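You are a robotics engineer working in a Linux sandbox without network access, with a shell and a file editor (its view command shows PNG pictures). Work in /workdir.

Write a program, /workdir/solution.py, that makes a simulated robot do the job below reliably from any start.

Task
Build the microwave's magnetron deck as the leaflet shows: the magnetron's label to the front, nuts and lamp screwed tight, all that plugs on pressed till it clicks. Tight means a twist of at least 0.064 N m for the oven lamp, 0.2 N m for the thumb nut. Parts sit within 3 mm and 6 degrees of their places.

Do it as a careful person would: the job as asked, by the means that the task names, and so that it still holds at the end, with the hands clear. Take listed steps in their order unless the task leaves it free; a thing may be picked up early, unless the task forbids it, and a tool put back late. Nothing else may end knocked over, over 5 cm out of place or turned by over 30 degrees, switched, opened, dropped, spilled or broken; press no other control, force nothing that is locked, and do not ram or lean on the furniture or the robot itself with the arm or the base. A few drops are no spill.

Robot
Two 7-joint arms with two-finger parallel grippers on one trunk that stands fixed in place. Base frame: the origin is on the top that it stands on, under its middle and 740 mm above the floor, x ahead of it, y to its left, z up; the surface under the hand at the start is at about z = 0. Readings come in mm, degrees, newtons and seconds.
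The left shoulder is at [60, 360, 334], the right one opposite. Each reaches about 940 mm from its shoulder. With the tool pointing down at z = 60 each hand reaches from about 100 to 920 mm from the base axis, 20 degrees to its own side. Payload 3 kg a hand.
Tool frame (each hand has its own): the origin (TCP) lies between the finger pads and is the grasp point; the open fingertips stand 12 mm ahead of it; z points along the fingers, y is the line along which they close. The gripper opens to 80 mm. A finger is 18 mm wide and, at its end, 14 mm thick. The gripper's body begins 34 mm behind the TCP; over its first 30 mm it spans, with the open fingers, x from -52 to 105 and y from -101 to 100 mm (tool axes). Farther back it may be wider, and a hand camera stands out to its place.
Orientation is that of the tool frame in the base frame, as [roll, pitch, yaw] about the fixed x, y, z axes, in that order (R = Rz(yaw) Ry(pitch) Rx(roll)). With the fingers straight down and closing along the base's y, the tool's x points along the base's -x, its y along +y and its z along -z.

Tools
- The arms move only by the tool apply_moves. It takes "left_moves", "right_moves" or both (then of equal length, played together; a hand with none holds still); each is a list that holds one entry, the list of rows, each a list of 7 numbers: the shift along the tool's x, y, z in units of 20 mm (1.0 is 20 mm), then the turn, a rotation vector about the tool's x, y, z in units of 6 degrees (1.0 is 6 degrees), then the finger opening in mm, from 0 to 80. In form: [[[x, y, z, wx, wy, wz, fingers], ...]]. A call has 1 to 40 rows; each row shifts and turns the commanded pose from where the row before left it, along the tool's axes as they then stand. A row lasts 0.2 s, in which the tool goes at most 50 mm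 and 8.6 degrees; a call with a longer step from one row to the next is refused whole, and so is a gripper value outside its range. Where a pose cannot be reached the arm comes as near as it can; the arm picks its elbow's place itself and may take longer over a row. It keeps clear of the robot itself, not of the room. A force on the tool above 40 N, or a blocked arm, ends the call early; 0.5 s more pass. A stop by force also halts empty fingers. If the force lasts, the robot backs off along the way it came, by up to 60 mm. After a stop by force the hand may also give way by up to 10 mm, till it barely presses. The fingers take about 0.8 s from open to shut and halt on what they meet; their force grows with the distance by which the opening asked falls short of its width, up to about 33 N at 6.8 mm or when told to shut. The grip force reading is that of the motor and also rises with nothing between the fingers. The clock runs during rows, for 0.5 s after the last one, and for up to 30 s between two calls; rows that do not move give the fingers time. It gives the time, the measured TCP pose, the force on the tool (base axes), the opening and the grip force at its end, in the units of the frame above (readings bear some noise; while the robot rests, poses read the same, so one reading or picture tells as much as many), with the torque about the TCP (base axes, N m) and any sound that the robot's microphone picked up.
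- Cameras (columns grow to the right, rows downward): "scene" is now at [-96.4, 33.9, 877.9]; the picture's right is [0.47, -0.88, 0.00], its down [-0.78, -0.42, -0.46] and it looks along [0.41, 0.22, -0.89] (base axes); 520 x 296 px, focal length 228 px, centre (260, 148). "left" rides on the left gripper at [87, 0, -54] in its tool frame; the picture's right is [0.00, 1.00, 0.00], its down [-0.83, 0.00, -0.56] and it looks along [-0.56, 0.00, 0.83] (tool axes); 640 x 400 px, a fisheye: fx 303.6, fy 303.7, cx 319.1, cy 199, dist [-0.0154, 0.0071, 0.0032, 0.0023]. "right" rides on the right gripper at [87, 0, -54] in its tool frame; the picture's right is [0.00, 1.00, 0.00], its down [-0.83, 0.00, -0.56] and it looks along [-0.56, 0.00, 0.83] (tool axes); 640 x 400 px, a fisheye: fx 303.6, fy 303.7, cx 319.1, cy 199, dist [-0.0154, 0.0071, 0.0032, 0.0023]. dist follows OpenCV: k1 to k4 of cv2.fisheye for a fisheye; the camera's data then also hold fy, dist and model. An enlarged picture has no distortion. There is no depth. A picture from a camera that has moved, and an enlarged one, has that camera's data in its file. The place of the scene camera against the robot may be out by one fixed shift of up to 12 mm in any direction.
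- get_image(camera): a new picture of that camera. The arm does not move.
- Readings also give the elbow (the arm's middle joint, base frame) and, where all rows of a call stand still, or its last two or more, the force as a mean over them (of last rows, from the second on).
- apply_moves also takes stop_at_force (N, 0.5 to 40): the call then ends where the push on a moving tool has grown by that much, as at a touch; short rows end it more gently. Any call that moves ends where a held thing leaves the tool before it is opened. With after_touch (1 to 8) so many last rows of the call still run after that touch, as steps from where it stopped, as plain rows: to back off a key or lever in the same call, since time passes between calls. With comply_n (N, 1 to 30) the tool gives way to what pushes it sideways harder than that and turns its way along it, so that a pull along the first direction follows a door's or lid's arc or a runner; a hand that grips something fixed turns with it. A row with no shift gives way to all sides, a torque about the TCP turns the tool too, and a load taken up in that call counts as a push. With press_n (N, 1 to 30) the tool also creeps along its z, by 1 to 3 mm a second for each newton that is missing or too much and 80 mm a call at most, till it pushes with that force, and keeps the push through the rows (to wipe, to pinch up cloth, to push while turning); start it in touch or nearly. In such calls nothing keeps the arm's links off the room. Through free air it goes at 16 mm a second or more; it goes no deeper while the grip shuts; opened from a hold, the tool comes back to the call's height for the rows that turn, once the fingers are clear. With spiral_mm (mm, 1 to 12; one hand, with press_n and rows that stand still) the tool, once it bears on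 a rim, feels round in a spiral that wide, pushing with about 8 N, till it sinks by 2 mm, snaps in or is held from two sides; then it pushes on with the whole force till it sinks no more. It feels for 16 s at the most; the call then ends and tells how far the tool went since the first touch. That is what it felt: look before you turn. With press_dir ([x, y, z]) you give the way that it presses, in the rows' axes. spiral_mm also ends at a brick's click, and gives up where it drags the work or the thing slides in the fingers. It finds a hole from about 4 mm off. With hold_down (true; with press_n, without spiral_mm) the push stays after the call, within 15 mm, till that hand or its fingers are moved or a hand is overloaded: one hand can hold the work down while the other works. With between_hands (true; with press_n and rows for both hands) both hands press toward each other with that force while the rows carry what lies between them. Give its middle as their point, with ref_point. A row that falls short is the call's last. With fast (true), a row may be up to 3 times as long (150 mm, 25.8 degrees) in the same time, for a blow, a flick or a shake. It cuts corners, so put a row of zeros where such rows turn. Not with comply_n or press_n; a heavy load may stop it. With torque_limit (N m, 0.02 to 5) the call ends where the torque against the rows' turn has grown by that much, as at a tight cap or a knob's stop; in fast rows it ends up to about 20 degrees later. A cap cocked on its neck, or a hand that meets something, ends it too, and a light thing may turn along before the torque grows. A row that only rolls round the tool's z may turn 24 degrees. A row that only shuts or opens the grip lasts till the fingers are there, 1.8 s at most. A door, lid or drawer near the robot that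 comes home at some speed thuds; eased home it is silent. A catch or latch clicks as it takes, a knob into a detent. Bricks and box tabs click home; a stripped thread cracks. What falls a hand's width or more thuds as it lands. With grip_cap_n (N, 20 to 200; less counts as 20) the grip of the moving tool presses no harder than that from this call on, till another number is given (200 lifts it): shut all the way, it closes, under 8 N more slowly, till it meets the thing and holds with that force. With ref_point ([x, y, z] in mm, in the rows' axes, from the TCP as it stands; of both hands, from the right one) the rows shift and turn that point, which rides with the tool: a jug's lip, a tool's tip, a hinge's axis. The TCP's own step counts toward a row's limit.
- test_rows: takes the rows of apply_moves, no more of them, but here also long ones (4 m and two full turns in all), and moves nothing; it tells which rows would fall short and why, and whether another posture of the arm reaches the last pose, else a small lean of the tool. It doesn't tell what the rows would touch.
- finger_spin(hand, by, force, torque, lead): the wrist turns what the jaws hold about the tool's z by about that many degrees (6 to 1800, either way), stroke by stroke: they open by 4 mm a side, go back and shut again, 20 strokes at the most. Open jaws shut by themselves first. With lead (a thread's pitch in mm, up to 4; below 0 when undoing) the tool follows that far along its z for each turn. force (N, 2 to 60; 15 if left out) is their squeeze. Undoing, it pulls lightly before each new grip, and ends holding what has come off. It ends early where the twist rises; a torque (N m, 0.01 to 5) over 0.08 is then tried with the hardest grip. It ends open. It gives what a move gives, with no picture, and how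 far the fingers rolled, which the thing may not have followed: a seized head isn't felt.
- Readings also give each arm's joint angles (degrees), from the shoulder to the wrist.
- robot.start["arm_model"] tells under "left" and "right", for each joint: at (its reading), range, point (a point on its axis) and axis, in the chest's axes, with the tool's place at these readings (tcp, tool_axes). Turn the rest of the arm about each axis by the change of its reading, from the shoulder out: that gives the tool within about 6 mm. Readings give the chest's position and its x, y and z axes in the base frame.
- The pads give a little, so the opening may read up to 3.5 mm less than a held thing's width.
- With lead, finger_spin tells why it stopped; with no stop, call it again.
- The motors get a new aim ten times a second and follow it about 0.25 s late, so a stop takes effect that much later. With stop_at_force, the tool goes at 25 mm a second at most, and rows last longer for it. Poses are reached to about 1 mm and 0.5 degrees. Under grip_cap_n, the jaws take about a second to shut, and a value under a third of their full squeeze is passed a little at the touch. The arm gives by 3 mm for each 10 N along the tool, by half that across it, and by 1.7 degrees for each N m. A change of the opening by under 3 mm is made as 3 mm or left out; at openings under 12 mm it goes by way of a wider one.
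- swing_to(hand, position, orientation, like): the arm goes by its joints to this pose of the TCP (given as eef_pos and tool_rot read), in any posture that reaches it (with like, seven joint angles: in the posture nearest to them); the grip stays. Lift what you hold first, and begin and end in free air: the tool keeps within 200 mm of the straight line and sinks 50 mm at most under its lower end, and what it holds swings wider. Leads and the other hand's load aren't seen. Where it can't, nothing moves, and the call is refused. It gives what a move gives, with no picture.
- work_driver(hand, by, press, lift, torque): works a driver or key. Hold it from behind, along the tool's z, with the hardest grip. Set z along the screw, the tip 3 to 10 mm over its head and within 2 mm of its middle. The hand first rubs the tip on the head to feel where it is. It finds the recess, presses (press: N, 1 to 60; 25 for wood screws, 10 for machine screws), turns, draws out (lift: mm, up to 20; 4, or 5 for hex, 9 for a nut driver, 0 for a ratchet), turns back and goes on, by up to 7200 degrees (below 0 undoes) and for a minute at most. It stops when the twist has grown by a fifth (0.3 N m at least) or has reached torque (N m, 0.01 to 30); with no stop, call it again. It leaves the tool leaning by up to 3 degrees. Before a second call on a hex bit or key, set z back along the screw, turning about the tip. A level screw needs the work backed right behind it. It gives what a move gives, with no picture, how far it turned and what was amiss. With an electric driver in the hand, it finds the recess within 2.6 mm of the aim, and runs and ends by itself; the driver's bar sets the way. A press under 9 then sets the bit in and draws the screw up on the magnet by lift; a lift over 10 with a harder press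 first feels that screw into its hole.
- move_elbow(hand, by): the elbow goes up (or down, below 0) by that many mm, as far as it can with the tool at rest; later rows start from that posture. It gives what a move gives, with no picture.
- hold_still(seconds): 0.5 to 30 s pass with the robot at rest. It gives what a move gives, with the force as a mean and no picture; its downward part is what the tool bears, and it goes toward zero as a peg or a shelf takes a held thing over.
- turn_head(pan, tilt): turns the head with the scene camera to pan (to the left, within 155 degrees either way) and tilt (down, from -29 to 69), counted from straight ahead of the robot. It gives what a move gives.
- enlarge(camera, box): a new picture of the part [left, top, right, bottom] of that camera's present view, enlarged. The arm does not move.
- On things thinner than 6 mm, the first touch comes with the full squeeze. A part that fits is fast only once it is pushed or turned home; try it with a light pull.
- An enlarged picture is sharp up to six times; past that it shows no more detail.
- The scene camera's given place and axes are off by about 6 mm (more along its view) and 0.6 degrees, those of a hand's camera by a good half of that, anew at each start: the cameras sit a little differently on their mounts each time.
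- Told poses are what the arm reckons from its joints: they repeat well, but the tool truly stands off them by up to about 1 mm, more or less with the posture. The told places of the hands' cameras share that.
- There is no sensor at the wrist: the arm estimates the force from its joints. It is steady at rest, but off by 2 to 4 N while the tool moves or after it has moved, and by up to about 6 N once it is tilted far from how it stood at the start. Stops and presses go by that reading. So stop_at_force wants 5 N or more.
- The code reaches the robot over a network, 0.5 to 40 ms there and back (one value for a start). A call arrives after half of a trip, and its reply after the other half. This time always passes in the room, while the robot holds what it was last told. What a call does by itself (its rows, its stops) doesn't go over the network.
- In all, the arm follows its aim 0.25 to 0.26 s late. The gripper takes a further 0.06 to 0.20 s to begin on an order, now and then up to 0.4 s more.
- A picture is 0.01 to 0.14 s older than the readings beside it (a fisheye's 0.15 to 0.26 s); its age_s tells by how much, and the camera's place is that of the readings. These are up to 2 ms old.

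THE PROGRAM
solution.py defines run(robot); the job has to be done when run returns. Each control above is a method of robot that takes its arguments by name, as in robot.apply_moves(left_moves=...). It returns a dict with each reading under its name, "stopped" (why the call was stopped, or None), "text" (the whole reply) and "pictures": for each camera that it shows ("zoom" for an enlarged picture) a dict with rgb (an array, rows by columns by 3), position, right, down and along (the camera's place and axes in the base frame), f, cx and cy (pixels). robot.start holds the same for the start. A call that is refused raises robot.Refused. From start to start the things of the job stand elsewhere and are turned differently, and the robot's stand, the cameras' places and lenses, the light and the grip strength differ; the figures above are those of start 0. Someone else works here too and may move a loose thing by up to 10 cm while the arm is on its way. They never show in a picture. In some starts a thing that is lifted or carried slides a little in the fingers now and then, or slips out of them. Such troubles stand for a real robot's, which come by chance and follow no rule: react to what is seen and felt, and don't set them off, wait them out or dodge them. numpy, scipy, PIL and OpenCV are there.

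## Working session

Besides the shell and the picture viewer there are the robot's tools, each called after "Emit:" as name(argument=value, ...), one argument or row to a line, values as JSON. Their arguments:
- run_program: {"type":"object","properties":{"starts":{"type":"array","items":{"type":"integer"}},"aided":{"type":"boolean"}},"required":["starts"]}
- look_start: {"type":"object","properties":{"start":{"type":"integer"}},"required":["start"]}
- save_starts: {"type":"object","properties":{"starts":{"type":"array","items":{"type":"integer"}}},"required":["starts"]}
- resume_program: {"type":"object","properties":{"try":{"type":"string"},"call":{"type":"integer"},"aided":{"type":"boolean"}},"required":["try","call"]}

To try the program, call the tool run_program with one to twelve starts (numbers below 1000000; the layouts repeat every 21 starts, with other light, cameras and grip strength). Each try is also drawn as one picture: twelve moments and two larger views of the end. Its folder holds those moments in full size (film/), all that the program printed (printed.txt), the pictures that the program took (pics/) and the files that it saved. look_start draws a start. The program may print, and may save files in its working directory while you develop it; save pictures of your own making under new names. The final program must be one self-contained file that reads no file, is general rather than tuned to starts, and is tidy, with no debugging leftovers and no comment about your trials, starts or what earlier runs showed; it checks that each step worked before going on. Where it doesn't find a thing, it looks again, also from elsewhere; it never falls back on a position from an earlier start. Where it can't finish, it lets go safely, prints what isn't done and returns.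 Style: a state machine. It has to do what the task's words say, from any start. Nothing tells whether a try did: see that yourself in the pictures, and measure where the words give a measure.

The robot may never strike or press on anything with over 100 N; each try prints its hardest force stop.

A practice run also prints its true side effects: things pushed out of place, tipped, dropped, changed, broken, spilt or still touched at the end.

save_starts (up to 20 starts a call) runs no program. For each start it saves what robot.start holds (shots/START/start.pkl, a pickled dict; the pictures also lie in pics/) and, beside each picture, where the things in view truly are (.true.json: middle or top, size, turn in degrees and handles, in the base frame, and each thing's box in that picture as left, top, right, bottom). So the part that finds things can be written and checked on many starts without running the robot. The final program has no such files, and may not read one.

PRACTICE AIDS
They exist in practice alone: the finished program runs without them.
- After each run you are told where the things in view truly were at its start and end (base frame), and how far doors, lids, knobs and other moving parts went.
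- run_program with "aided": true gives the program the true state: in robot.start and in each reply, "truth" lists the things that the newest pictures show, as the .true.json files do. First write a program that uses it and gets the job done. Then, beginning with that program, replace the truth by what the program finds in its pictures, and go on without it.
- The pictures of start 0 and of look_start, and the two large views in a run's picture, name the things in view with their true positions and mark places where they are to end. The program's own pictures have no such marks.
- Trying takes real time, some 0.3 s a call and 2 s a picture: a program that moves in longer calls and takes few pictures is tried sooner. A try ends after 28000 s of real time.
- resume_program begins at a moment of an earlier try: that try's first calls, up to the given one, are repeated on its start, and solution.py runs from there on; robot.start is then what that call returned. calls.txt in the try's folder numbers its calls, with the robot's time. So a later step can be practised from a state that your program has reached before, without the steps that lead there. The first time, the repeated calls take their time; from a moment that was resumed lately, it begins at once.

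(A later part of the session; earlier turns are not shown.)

View /tmp/m.png

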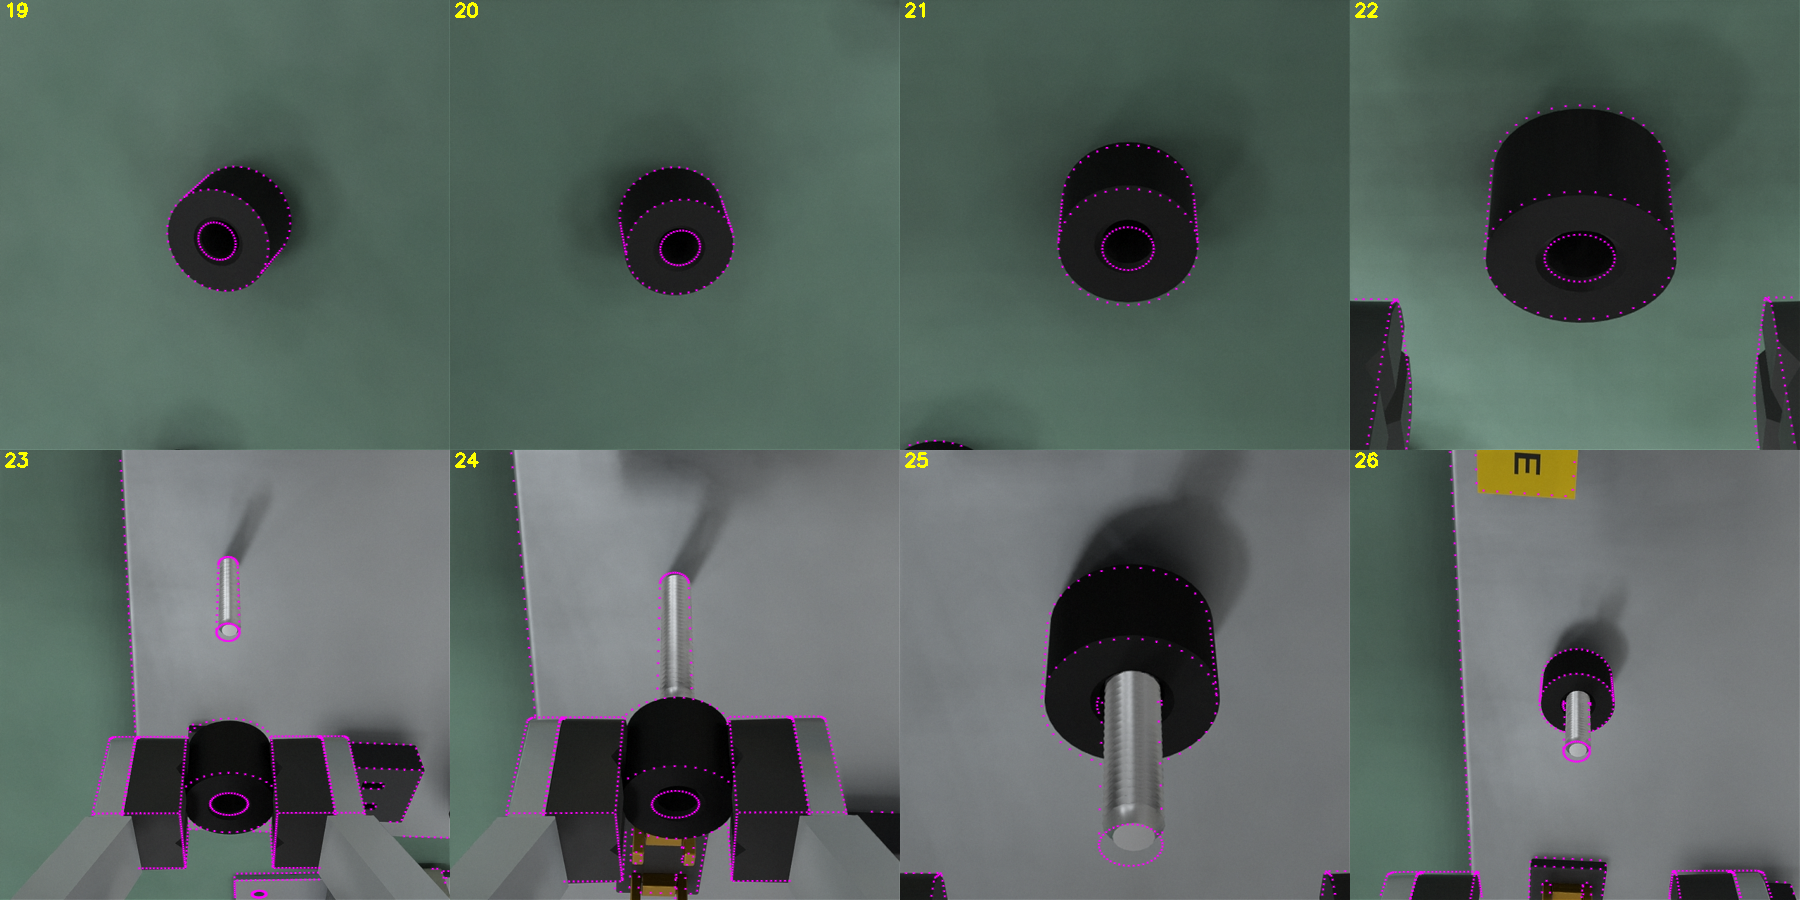

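```bash
cd /workdir; ls dev dev/src runs; wc -l dev/src/*.py
```

```text
dev:
__pycache__
a_geom_old.py
all.sh
c_fit_old.py
calib.pkl
calib2.pkl
ck.py
colours.pkl
data.py
deck.pkl
deck2.pkl
deck3.pkl
ex.py
fake.py
fit_deck.py
fit_fing.py
fit_parts.py
fits.pkl
harness.py
kin.py
lib.py
meas.py
models.py
mont.py
mup.py
parts.pkl
pfit.py
src
sv.py
t1.py
t2.py
t3.py
tcol.py
tdet.py
tplan.py
world0.pkl
world1.pkl
world2.pkl
world3.pkl
world4.pkl
world5.pkl
world6.pkl
world7.pkl
world8.pkl
world9.pkl

dev/src:
a_geom.py
b_shapes.py
c_fit.py
c_search.py
d_arm.py
e_body.py
f_plan.py
g_steps.py
h_job.py

runs:
002_start1
003_start0
004_start0
005_start0
006_start0
007_start2
007_start4
008_start2
008_start4
009_start8
010_start0
010_start1
010_start2
010_start3
010_start4
010_start5
010_start6
010_start7
010_start8
010_start9
011_start1
  256 dev/src/a_geom.py
  197 dev/src/b_shapes.py
  212 dev/src/c_fit.py
  256 dev/src/c_search.py
  252 dev/src/d_arm.py
  201 dev/src/e_body.py
  199 dev/src/f_plan.py
   39 dev/src/g_steps.py
  300 dev/src/h_job.py
 1912 total
```

```bash
cd /workdir/dev; cat src/a_geom.py src/b_shapes.py
```

```text
import itertools
from dataclasses import dataclass, field
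from functools import cache, cached_property, lru_cache, reduce

import cv2
import numpy as np
from scipy.sparse.csgraph import dijkstra
from scipy.spatial import ConvexHull
from scipy.spatial.transform import Rotation

# ---------------------------------------------------------------------------
# Rigid motions (4 x 4 matrices; mm and degrees)
# ---------------------------------------------------------------------------

X, Y, Z = np.eye(3)


def unit(v):
    v = np.asarray(v, float)
    return v / np.maximum(np.linalg.norm(v, axis=-1, keepdims=True), 1e-12)


def frame(position=(0, 0, 0), axes=None):
    pose = np.eye(4)
    pose[:3, 3] = position
    if axes is not None:
        pose[:3, :3] = axes
    return pose


def shift(x=0.0, y=0.0, z=0.0):
    return frame((x, y, z))


def turn(axis, degrees=1.0):
    return frame(axes=cv2.Rodrigues(np.radians(np.asarray(axis, float) * degrees))[0])


def inv(pose):
    return frame(-pose[:3, 3] @ pose[:3, :3], pose[:3, :3].T)


def move(pose, points):
    return np.asarray(points, float) @ pose[:3, :3].T + pose[:3, 3]


def rotvec(pose):
    return Rotation.from_matrix(pose[:3, :3]).as_rotvec(degrees=True)


def angle(a, b):
    return float(np.degrees(np.arccos(np.clip(np.dot(unit(a), unit(b)), -1, 1))))


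def gap(a, b):
    """Distance and angle between two poses."""
    cosine = (np.sum(a[:3, :3] * b[:3, :3]) - 1) / 2
    return float(np.linalg.norm(a[:3, 3] - b[:3, 3])), float(np.degrees(np.arccos(np.clip(cosine, -1, 1))))


def blend(a, b, share):
    return frame(a[:3, 3] + (b[:3, 3] - a[:3, 3]) * share, a[:3, :3]) @ turn(rotvec(inv(a) @ b), share)


def align(a, b):
    """The smallest turn that takes direction a to direction b."""
    axis = np.cross(a, b)
    if np.linalg.norm(axis) < 1e-9:
        axis = np.cross(a, X if abs(unit(a)[0]) < 0.9 else Y)
    return turn(unit(axis), angle(a, b))


# ---------------------------------------------------------------------------
# Shapes: every thing is a set of convex solids
# ---------------------------------------------------------------------------

class Solid:
    """The hull of `points`, grown by `rounding`. `weight` says how far its edges count in a picture."""

    def __init__(self, points, colour=None, rounding=0.0, weight=1.0, coarse=None):
        self.points = np.asarray(points, float)
        self.colour, self.rounding, self.weight = colour, rounding, weight
        self.corners = self.points if coarse is None else coarse
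        planes = ConvexHull(self.corners).equations
        self.planes = planes[np.unique(planes.round(4), axis=0, return_index=True)[1]] - [0, 0, 0, rounding]
        self.centre = (self.points.min(0) + self.points.max(0)) / 2
        self.radius = np.linalg.norm(self.points - self.centre, axis=1).max() + 2 * rounding

    def distance(self, points):
        return (points @ self.planes[:, :3].T + self.planes[:, 3]).max(-1)

    def blocks(self, eye, points, slack):
        """Which sight lines from `eye` to `points` cut more than `slack` into this solid."""
        normals = self.planes[:, :3]
        start = normals @ eye + self.planes[:, 3] + slack
        rate = (points - eye) @ normals.T
        cut = -start / np.where(np.abs(rate) < 1e-9, 1e-9, rate)
        entry = np.where(rate <= -1e-9, cut, 0).max(1)
        return entry < np.minimum(np.where(rate > -1e-9, cut, 1).min(1), 1)


def span(size):
    return (-size / 2, size / 2) if np.isscalar(size) else size


def box(x, y, z, colour=None, rounding=0.0, weight=1.0, at=(0, 0)):
    """Each side is a centred length or a (from, to) pair."""
    sides = [(span(s)[0] + rounding, span(s)[1] - rounding) for s in (x, y, z)]
    return Solid(np.array(list(itertools.product(*sides))) + [*at, 0], colour, rounding, weight)


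def lathe(profile, colour=None, at=(0, 0), weight=1.0, stretch=(0, 0), scale=(1, 1), pose=np.eye(4)):
    """A convex profile of (radius, z) turned about z; `stretch` pulls the quarters apart into a rounded oblong."""
    def points(count):
        around = (np.arange(count) + 0.5) * 2 * np.pi / count
        ring = np.column_stack([np.cos(around), np.sin(around)])
        grow = 1 / np.cos(np.pi / count) ** 0.7
        return move(pose, np.vstack([np.column_stack([ring * r * grow * scale + np.sign(ring) * stretch + at,
                                                      np.full(count, z)]) for r, z in profile]))
    return Solid(points(40), colour, 0.0, weight, points(12))


def cylinder(radius, z, colour=None, **more):
    return lathe([(radius, span(z)[0]), (radius, span(z)[1])], colour, **more)


def hole(radius, z, facing=1, colour=None, **more):
    """The rim of a hole, or a round mark, in the face at height z."""
    return cylinder(radius, (z - 0.8 * facing, z + 0.03 * facing), colour, **more)


def patch(x, y, z, facing=1, colour=None, **more):
    """The rim of an oblong opening, or a label, in the face at height z."""
    return box(x, y, (z - 0.8 * facing, z + 0.03 * facing), colour, **more)


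def hull_edges(points):
    """The edges of the points' hull: both ends, and the normals of the two faces that meet there."""
    hull = ConvexHull(points)
    normals = hull.equations[:, :3]
    return [(*points[np.delete(corners, k)], normals[face], normals[other])
            for face, (corners, others) in enumerate(zip(hull.simplices, hull.neighbors))
            for k, other in enumerate(others) if other > face and normals[face] @ normals[other] < 0.99999]


class Shape:
    """Solids with sample points along their edges and over their faces. `blocks` are rough boxes around them."""

    def __init__(self, solids, spacing=1.5, blocks=None):
        self.solids = solids
        corners = np.vstack([s.corners + sign * s.rounding for s in solids for sign in (-1, 1)])
        self.low, self.high = corners.min(0), corners.max(0)
        self.centre = (self.low + self.high) / 2
        self.radius = np.linalg.norm(corners - self.centre, axis=1).max()
        self.corners = corners[ConvexHull(corners).vertices]
        self.centres = np.array([s.centre for s in solids])
        self.radii = np.array([s.radius for s in solids])
        self.spacing = spacing
        self.blocks = blocks or [(frame(self.centre), self.high - self.centre)]

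    def distance(self, points, within=np.inf):
        """Signed distance of the points from the shape (a lower bound), cut off at `within`."""
        result = np.full(len(points), float(within))
        for solid in self.solids:
            near = ((points - solid.centre) ** 2).sum(1) < (solid.radius + within) ** 2
            if near.any():
                result[near] = np.minimum(result[near], solid.distance(points[near]))
        return result

    def lowest(self, pose):
        return min(move(pose, solid.points)[:, 2].min() - solid.rounding for solid in self.solids)

    def hides(self, eye, points, slack=0.25, owner=None):
        """Which of the points can't be seen from `eye` for this shape."""
        hidden = np.zeros(len(points), bool)
        rays = unit(points - eye)
        offsets = self.centres - eye
        near = (offsets ** 2).sum(1) - np.maximum(rays @ offsets.T, 0) ** 2 < (self.radii - min(slack, 0)) ** 2
        for index in np.flatnonzero(near.any(0)):
            test = near[:, index] & ~hidden
            if owner is not None:
                test &= owner != index
            if test.any():
                hidden[test] = self.solids[index].blocks(eye, points[test], slack)
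        return hidden

    @cached_property
    def edges(self):
        """Samples along the edges: place, direction, the two faces' normals, rounding, weight, crease, solid."""
        rows = []
        for index, solid in enumerate(self.solids):
            if not solid.weight:
                continue
            for a, b, first, second in hull_edges(solid.points):
                length = np.linalg.norm(b - a)
                count = max(1, round(length / self.spacing))
                weight = solid.weight * min(1.0, length / self.spacing)
                crease = (first @ second < 0.5) / (1 + 3 * solid.rounding)
                rest = [*((b - a) / length), *first, *second, solid.rounding, weight, crease, index]
                rows += [[*(a + (b - a) * (k + 0.5) / count), *rest] for k in range(count)]
        return np.array(rows)

    @cached_property
    def wires(self):
        """Points along the edges of the coarse solids, for clearances."""
        return np.vstack([np.linspace(a, b, 2 + int(np.linalg.norm(b - a) / max(3.0, self.spacing)))
                          + unit(first + second) * solid.rounding
                          for solid in self.solids for a, b, first, second in hull_edges(solid.corners)])

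    @cached_property
    def outline(self):
        """A few points spread over the shape's edges."""
        picked = [self.wires[np.argmax(np.linalg.norm(self.wires - self.centre, axis=1))]]
        apart = np.full(len(self.wires), np.inf)
        while apart.max() > max(10.0, self.radius / 4):
            apart = np.minimum(apart, np.linalg.norm(self.wires - picked[-1], axis=1))
            picked.append(self.wires[np.argmax(apart)])
        return np.array(picked)

    @cached_property
    def faces(self):
        """Points on the outer surface: positions, normals, and the index of the solid of each."""
        random = np.random.default_rng(0)
        cell = (1.6 * self.spacing) ** 2
        rows = []
        for index, solid in enumerate(self.solids):
            hull = ConvexHull(solid.points)
            triangles = solid.points[hull.simplices]
            areas = np.linalg.norm(np.cross(*(triangles[:, 1:] - triangles[:, :1]).swapaxes(0, 1)), axis=1) / 2
            picked = np.searchsorted(np.cumsum(areas), np.arange(0.5, areas.sum() / cell) * cell)
            normals = hull.equations[picked, :3]
            points = np.einsum('nk,nkj->nj', random.dirichlet([1, 1, 1], len(picked)), triangles[picked])
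            rows.append(np.column_stack([points + normals * solid.rounding, normals, np.full(len(picked), index)]))
        rows = np.vstack(rows)
        probes = rows[:, :3] + rows[:, 3:6] * 0.01
        buried = np.any([(s.distance(probes) < 0) & (rows[:, 6] != i) for i, s in enumerate(self.solids)], axis=0)
        rows = random.permutation(rows[~buried])
        return rows[:, :3], rows[:, 3:6], rows[:, 6].astype(int)

    def contour(self, eye):
        """Edge samples in sight from `eye`: points, tangents and weights."""
        edges = self.edges
        sight = eye - edges[:, :3]
        first, second = (edges[:, 6:9] * sight).sum(1) > 0, (edges[:, 9:12] * sight).sum(1) > 0
        rows = np.flatnonzero((first != second) | (first & (edges[:, 14] > 0)))
        edges, sight, outline = edges[rows], sight[rows], (first != second)[rows]
        outward = unit(edges[:, 6:9] + edges[:, 9:12])
        side = np.cross(edges[:, 3:6], unit(sight))
        side_on = np.linalg.norm(side, axis=1)
        side = unit(side) * np.sign((side * outward).sum(1))[:, None]
        points = edges[:, :3] + np.where(outline[:, None], side, outward) * edges[:, 12:13]
        weights = edges[:, 13] * np.where(outline, 1.0, 0.7 * edges[:, 14]) * side_on
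        keep = (side_on > 0.15) & ~self.hides(eye, points, owner=edges[:, 15])
        return points[keep], edges[keep, 3:6], weights[keep]


# ---------------------------------------------------------------------------
# The things of the job
# ---------------------------------------------------------------------------

BOTH = (-1, 1)
ROUND = 24


@dataclass(eq=False)
class Kind:
    """What is known of one kind of thing, in its own frame (z up as it is fitted).

    key: the colour by which it is spotted.  key_area: the smallest patch of that colour worth a look, in square mm.
    fold: how many equal turns about `axis` leave it the same.  flips: it may also go in upside down.
    downs: the directions that may point at the table when it lies loose.
    grips: (middle between the pads, closing axis, width, cost) of each way to hold it.
    flat: it stands level on the table, and other things may lie on it.
    """
    name: str
    shape: Shape
    key: str = None
    key_area: float = 0.0
    fold: int = 1
    flips: bool = False
    downs: tuple = (-Z,)
    grips: tuple = ()
    axis: np.ndarray = field(default_factory=lambda: Z)
    flat: bool = False

    def __post_init__(self):
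        turns = [turn(self.axis, 360 * k / self.fold) for k in range(self.fold)]
        if self.flips:
            turns += [spin @ frame(self.shape.centre) @ turn(Y, 180) @ frame(-self.shape.centre) for spin in turns]
        self.turns = np.array(turns)
        self.slack = (8, (10, 10, 12)) if self.grips else ((20, 20, 0.1), (0.05, 0.05, 6))

    def resting(self, down):
        """Its pose on a level surface through the origin, with its middle over the origin."""
        pose = align(down, -Z)
        middle = move(pose, self.shape.centre)
        return shift(-middle[0], -middle[1], -self.shape.lowest(pose)) @ pose

    def stands(self, down):
        """Whether it can be set down with this side below and will stay so."""
        corners = move(self.resting(down), self.shape.corners)
        feet = corners[corners[:, 2] < 1.5, :2]
        if self.fold == ROUND and abs(unit(down) @ self.axis) < 0.5:
            return np.ptp(feet, axis=0).max() > 11
        return min(-feet.min(0).max(), feet.max(0).min()) > 0.09 * corners[:, 2].max()

    def period(self, down):
        """The turn about the vertical after which it rests the same."""
        return 360 / sum(angle(spin[:3, :3] @ down, down) < 1 for spin in self.turns)

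    def nearest(self, pose, to):
        """Of the poses in which it looks the same as in `pose`, the one turned least from `to`."""
        alike = pose @ self.turns
        pose = alike[np.argmax((alike[:, :3, :3] * to[:3, :3]).sum((1, 2)))]
        if self.fold == ROUND:
            pose = pose @ turn(self.axis, rotvec(inv(pose) @ to) @ self.axis)
        return pose

    def misfit(self, a, b):
        """How far its middle, and by how many degrees it, differs between two poses."""
        centre = frame(self.shape.centre)
        return gap(self.nearest(a, b) @ centre, b @ centre)

    def same(self, a, b, mm, degrees):
        distance, turned = self.misfit(a, b)
        return distance < mm and turned < degrees


def deck_solids():
    solids = [box(429.5, 199.5, (9, 12), 'metal', 0.8), box(420, 190, (0, 9), weight=0),
              box(79.4, 181, (12, 36), 'metal', 0.8, at=(-110, 0)),
              cylinder(12.5, (36, 39.2), 'metal', at=(-110, 0)), hole(10, 39.2, 1, 'dark', at=(-110, 0)),
              cylinder(16, (12, 16), 'white', at=(-190, -50)), cylinder(12.9, (16, 32.1), 'white', at=(-190, -50)),
              hole(8.25, 32.1, 1, 'dark', at=(-190, -50)), patch(69.8, 21.7, 12, 1, 'brass', at=(-18.2, -83.2)),
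              box(57.7, 39.6, (12, 33.8), 'black', 0.3, at=(165, 60)), patch(52.2, 34, 33.8, at=(165, 60)),
              box(35.9, 35.9, (12, 23.9), 'black', 0.3, at=(165, -5)),
              box(49.7, 25.7, (12, 15.9), 'black', 0.3, at=(165, -66))]
    for side in BOTH:
        solids += [cylinder(8.1, (36, 40.5), 'metal', at=(-110, 75 * side)),
                   cylinder(3, (40.5, 58.6), 'metal', at=(-110, 75 * side)),
                   cylinder(3, (12, 27), 'metal', at=(-18, 45 * side)),
                   cylinder(3, (12, 44), 'metal', at=(65, 68 * side)),
                   patch(4, 9.2, 23.9, at=(165 + 7 * side, -5))]
        solids += [box(5.8, y, (15.9, 25.3), 'brass', at=(165 + 14.5 * side, -66)) for y in ((-8.3, -5.6), (5.6, 8.3))]
    return solids


def magnetron_solids():
    solids = [box(47.7, 179, (0, 2.6), 'metal'), box(85.6, 73.8, (2.6, 53), 'metal'),
              box((-42.8, 4.9), 56, (53, 83.7), 'metal', 1.5), cylinder(3.85, (53, 58.6), 'brass', at=(30, 0)),
              patch(41.8, 49.6, 83.7, 1, 'black', at=(-19, 0)), cylinder(8, (-22, 0), weight=0)]
    for side in BOTH:
        solids += [hole(3.95, 2.6, at=(0, 75 * side)),
                   hole(1, 83.75, 1, 'orange', at=(-19 + 9.9 * side, 0), scale=(6.9, 19))]
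    return solids


def motor_solids():
    solids = [box(31.7, 163.6, (0, 3.8), 'metal', 0.3), box(53.6, (-29.9, 12), (3.8, 33.5), 'iron'),
              cylinder(8.55, (33.5, 39.8), 'metal'), lathe([(3, 39.8), (3, 52.8), (2, 53.8)], 'metal'),
              box(37.8, (12, 29.3), (4.7, 32.4), 'orange', 4, weight=0.5)]
    for side in BOTH:
        solids += [hole(4, 3.8, at=(0, 68 * side)), box(8, (12, 29.9), (4, 33.8), 'white', 0.8, at=(23 * side, 0))]
    return solids


def duct_solids():
    solids = [box(43.8, 69.4, (83.2, 85.7), 'teal', 0.3), box(32, 16.1, (85.7, 99.7), 'teal', 1.8)]
    for side in BOTH:
        solids += [box(43.8, 2.5, (0, 83.2), 'teal', 0.3, at=(0, 33.45 * side)),
                   cylinder(8.55, (0, 7.9), 'teal', at=(0, 45 * side)), hole(3.5, 7.9, at=(0, 45 * side))]
    return solids


DECK = Kind('deck', Shape(deck_solids(), 3), 'brass', 600, flat=True)
GROMMET = Kind('grommet', Shape([cylinder(9.48, (0, 12), 'black'), hole(3.5, 12, weight=0.5),
                                 hole(3.5, 0, -1, weight=0.5)], 1),
               'black', 90, ROUND, True, (-Z, X), [((0, 0, 6), Y, 19, 0)])
GASKET = Kind('gasket', Shape([cylinder(20.85, (0, 4), 'brass'), hole(13.8, 4), hole(13.8, 0, -1)]),
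              'brass', 150, ROUND, True, (-Z,), [((0, 0, 2), Y, 41.5, 0)])
MAGNETRON = Kind('magnetron', Shape(magnetron_solids(), 3), 'orange', 100, 1, False,
                 (-Z, (0, 0.25, -1), (0, -0.25, -1), X, -X), [((-19, 0, 68), X, 48, 0), ((-4, 0, 44), Y, 74, 2), ((-10, 0, 68), Y, 56, 3)])
MOTOR = Kind('motor', Shape(motor_solids(), 2.5), 'orange', 100, 1, False, (-Z, X, -X), [((0, -2, 22), X, 54, 0)])
NUT = Kind('nut', Shape([cylinder(12.52, (5, 14.95), 'brass'), cylinder(8, (0, 5), 'brass'), hole(3.25, 14.95),
                         hole(3.25, 0, -1)], 1),
           'brass', 120, ROUND, False, (-Z, Z, X), [((0, 0, 10), Y, 25.5, 0)])
LID = Kind('lid', Shape([box(55.8, 63.8, (0, 10.9), 'black', 0.6), box(16.2, 39.7, (10.9, 22.9), 'black', 1.8),
                         patch(50, 58, 0, -1)], 2),
           'black', 900, 2, False, (-Z, Z), [((0, 0, 17.5), X, 16, 0), ((0, 0, 17.5), Y, 40, 0.5), ((0, 0, 6), X, 56, 2)])
CUTOUT = Kind('cutout', Shape([cylinder(9.5, (0, 7.1), 'metal'), cylinder(9.5, (7.1, 22), 'orange'),
                               cylinder(2.8, (22, 25), 'black'), hole(5.3, 0, -1)], 1),
              'orange', 60, ROUND, False, (X, -Z), [((0, 0, 14), Y, 19, 0)])
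DUCT = Kind('duct', Shape(duct_solids(), 2.5), 'teal', 700, 2, False, (-Z, X),
            [((0, 0, 93), Y, 16, 0), ((0, 0, 93), X, 32, 0.5), ((0, 0, 72), Y, 69.5, 3)])
WHEEL = Kind('wheel', Shape([cylinder(28, (0, 2), 'white'), cylinder(28, (26, 28), 'white'), hole(22.4, 28),
                             cylinder(27, (2, 26), 'white', weight=0.3)], 2),
             'white', 300, ROUND, False, (-Z, Z, X), [((0, 0, 20), Y, 55, 0)])
CAPACITOR = Kind('capacitor', Shape([cylinder(8, (0, 79.4), 'mirror', stretch=(16.4, 7.7)),
                                     cylinder(7.2, (79.3, 79.5), 'white', stretch=(16.4, 7.7), weight=0),
                                     box(27.8, 11.9, (79.4, 89.4), 'black', 1.2),
                                     *[box(24, 0.8, (35, 64), 'white', at=(0, 15.4 * side)) for side in BOTH]], 2),
                 'black', 90, 2, False, (-Z, Y, X), [((0, 0, z), axis, width, cost + abs(z - 66) / 12) for z in (66, 42, 18)
                                                                  for axis, width, cost in ((Y, 31.5, 0), (X, 49, 0.5))])
RELAY = Kind('relay', Shape([box(29.8, 27.6, (0, 31.9), 'brass', 1.2),
                             *[box(1.2, 5.8, (-8, 0), 'brass', weight=2, at=(7 * side, 0)) for side in BOTH]]),
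             'brass', 300, 2, False, (Y, X, Z), [((0, 0, 19), X, 30, 0), ((0, 0, 19), Y, 28, 0)])
FUSE = Kind('fuse', Shape([cylinder(5, z, colour, pose=turn(Y, 90)) for z, colour in
                           (((-18.65, -10.5), 'metal'), ((-10.5, 10.5), 'white'), ((10.5, 18.65), 'metal'))], 1),
            'white', 80, ROUND, True, (-Z,), [((0, 0, 0), Y, 10, 0)], X)
BOOT = Kind('boot', Shape([box(35.9, 20, (0, 9), 'red', 0.3), box(35.8, 19.8, (7, 18.7), 'red', 2),
                           patch(30, 14, 0, -1)]),
            'red', 150, 2, False, (-Z, Y, Z, X), [((0, 0, 11), Y, 20, 0), ((0, 0, 11), X, 36, 0.5)])
LAMP = Kind('lamp', Shape([lathe([(4, 0), (6.8, 3.5), (6.8, 18)], 'brass'),
                           lathe([(6.8, 18), (12.45, 25.8), (12.45, 44.5), (4, 54)], 'white')]),
            'white', 150, ROUND, False, (X, (1, 0, -0.24), -Z), [((0, 0, 37), Y, 25, 0)])

TRAYS = (
    Kind('lamp tray', Shape([box(269, 69.2, (0, 8), 'blue', 1), cylinder(11.8, (8, 22), 'blue', at=(-100, 0)),
                             cylinder(11.8, (8, 21.5), 'blue', at=(100, 0))], 3), 'blue', 1500, flat=True),
    Kind('fuse tray', Shape([box(280.5, 69.2, (0, 8), 'blue', 1),
                             *[box(4, 28, (8, 18), 'blue', 0.5, at=(-110 + 12 * side, 0)) for side in BOTH],
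                             *[box(6, 17.6, (8, 20.8), 'blue', 0.5, at=(-45 + 14.6 * side, 0)) for side in BOTH]], 3),
         'blue', 1500, flat=True),
    Kind('nut tray', Shape([box(180, 100, (0, 8), 'blue', 1),
                            *[cylinder(2, (8, 13.5), 'blue', at=(x, 28 * side), weight=0)
                              for x in (-60, 0, 60) for side in BOTH]], 3), 'blue', 1500, 2, flat=True),
    Kind('magnetron stand', Shape([box(76, 116, (0, 8), 'blue', 1), box(70, 84, (8, 34), 'blue', weight=0)], 3),
         'blue', 200, 2, flat=True))
LONG_TRAYS, NUT_TRAY, STAND = TRAYS[:2], TRAYS[2], TRAYS[3]
LEAFLET = Kind('leaflet', Shape(
    [Solid([(x, y, z) for x in (-210, 210) for y, z in ((0, 0), (0, 4), (150, 264), (152, 262))], 'white'),
     box(416, (6, 200), (0, 4), weight=0)], 6,
    [(turn(X, -30) @ shift(0, 90, 150), np.array([212, 94, 156]))]), 'white', 20000)
WALL = Kind('wall', Shape([box(3000, (0, 200), (0, 1500))], 200))
MAST = Kind('mast', Shape(
    [cylinder(47, (0, 55)), cylinder(34, (55, 90)), box((-115, 77), 56, (84, 105)),
     Solid([(x - 0.17 * z, y, z) for x in (-8, 32) for y in (-18, 18) for z in (105, 800)]),
     *[lathe([(76, 0), (76, 20), (58, 140)], at=(25, 360 * side), stretch=(42, 8)) for side in BOTH]], 6,
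    [(shift(0, 0, 42), np.array([47, 47, 42])), (shift(-19, 0, 95), np.array([96, 28, 11])),
     (turn(Y, -9.6) @ shift(12, 0, 460), np.array([22, 20, 355])), (shift(-130, 0, 880), np.array([110, 100, 90]))]))
UNKNOWN = Kind('what is not yet seen', Shape([box((100, 900), 2400, (0, 130))], 200))


@dataclass(eq=False)
class Thing:
    kind: Kind
    pose: np.ndarray

    @property
    def middle(self):
        return move(self.pose, self.kind.shape.centre)
```

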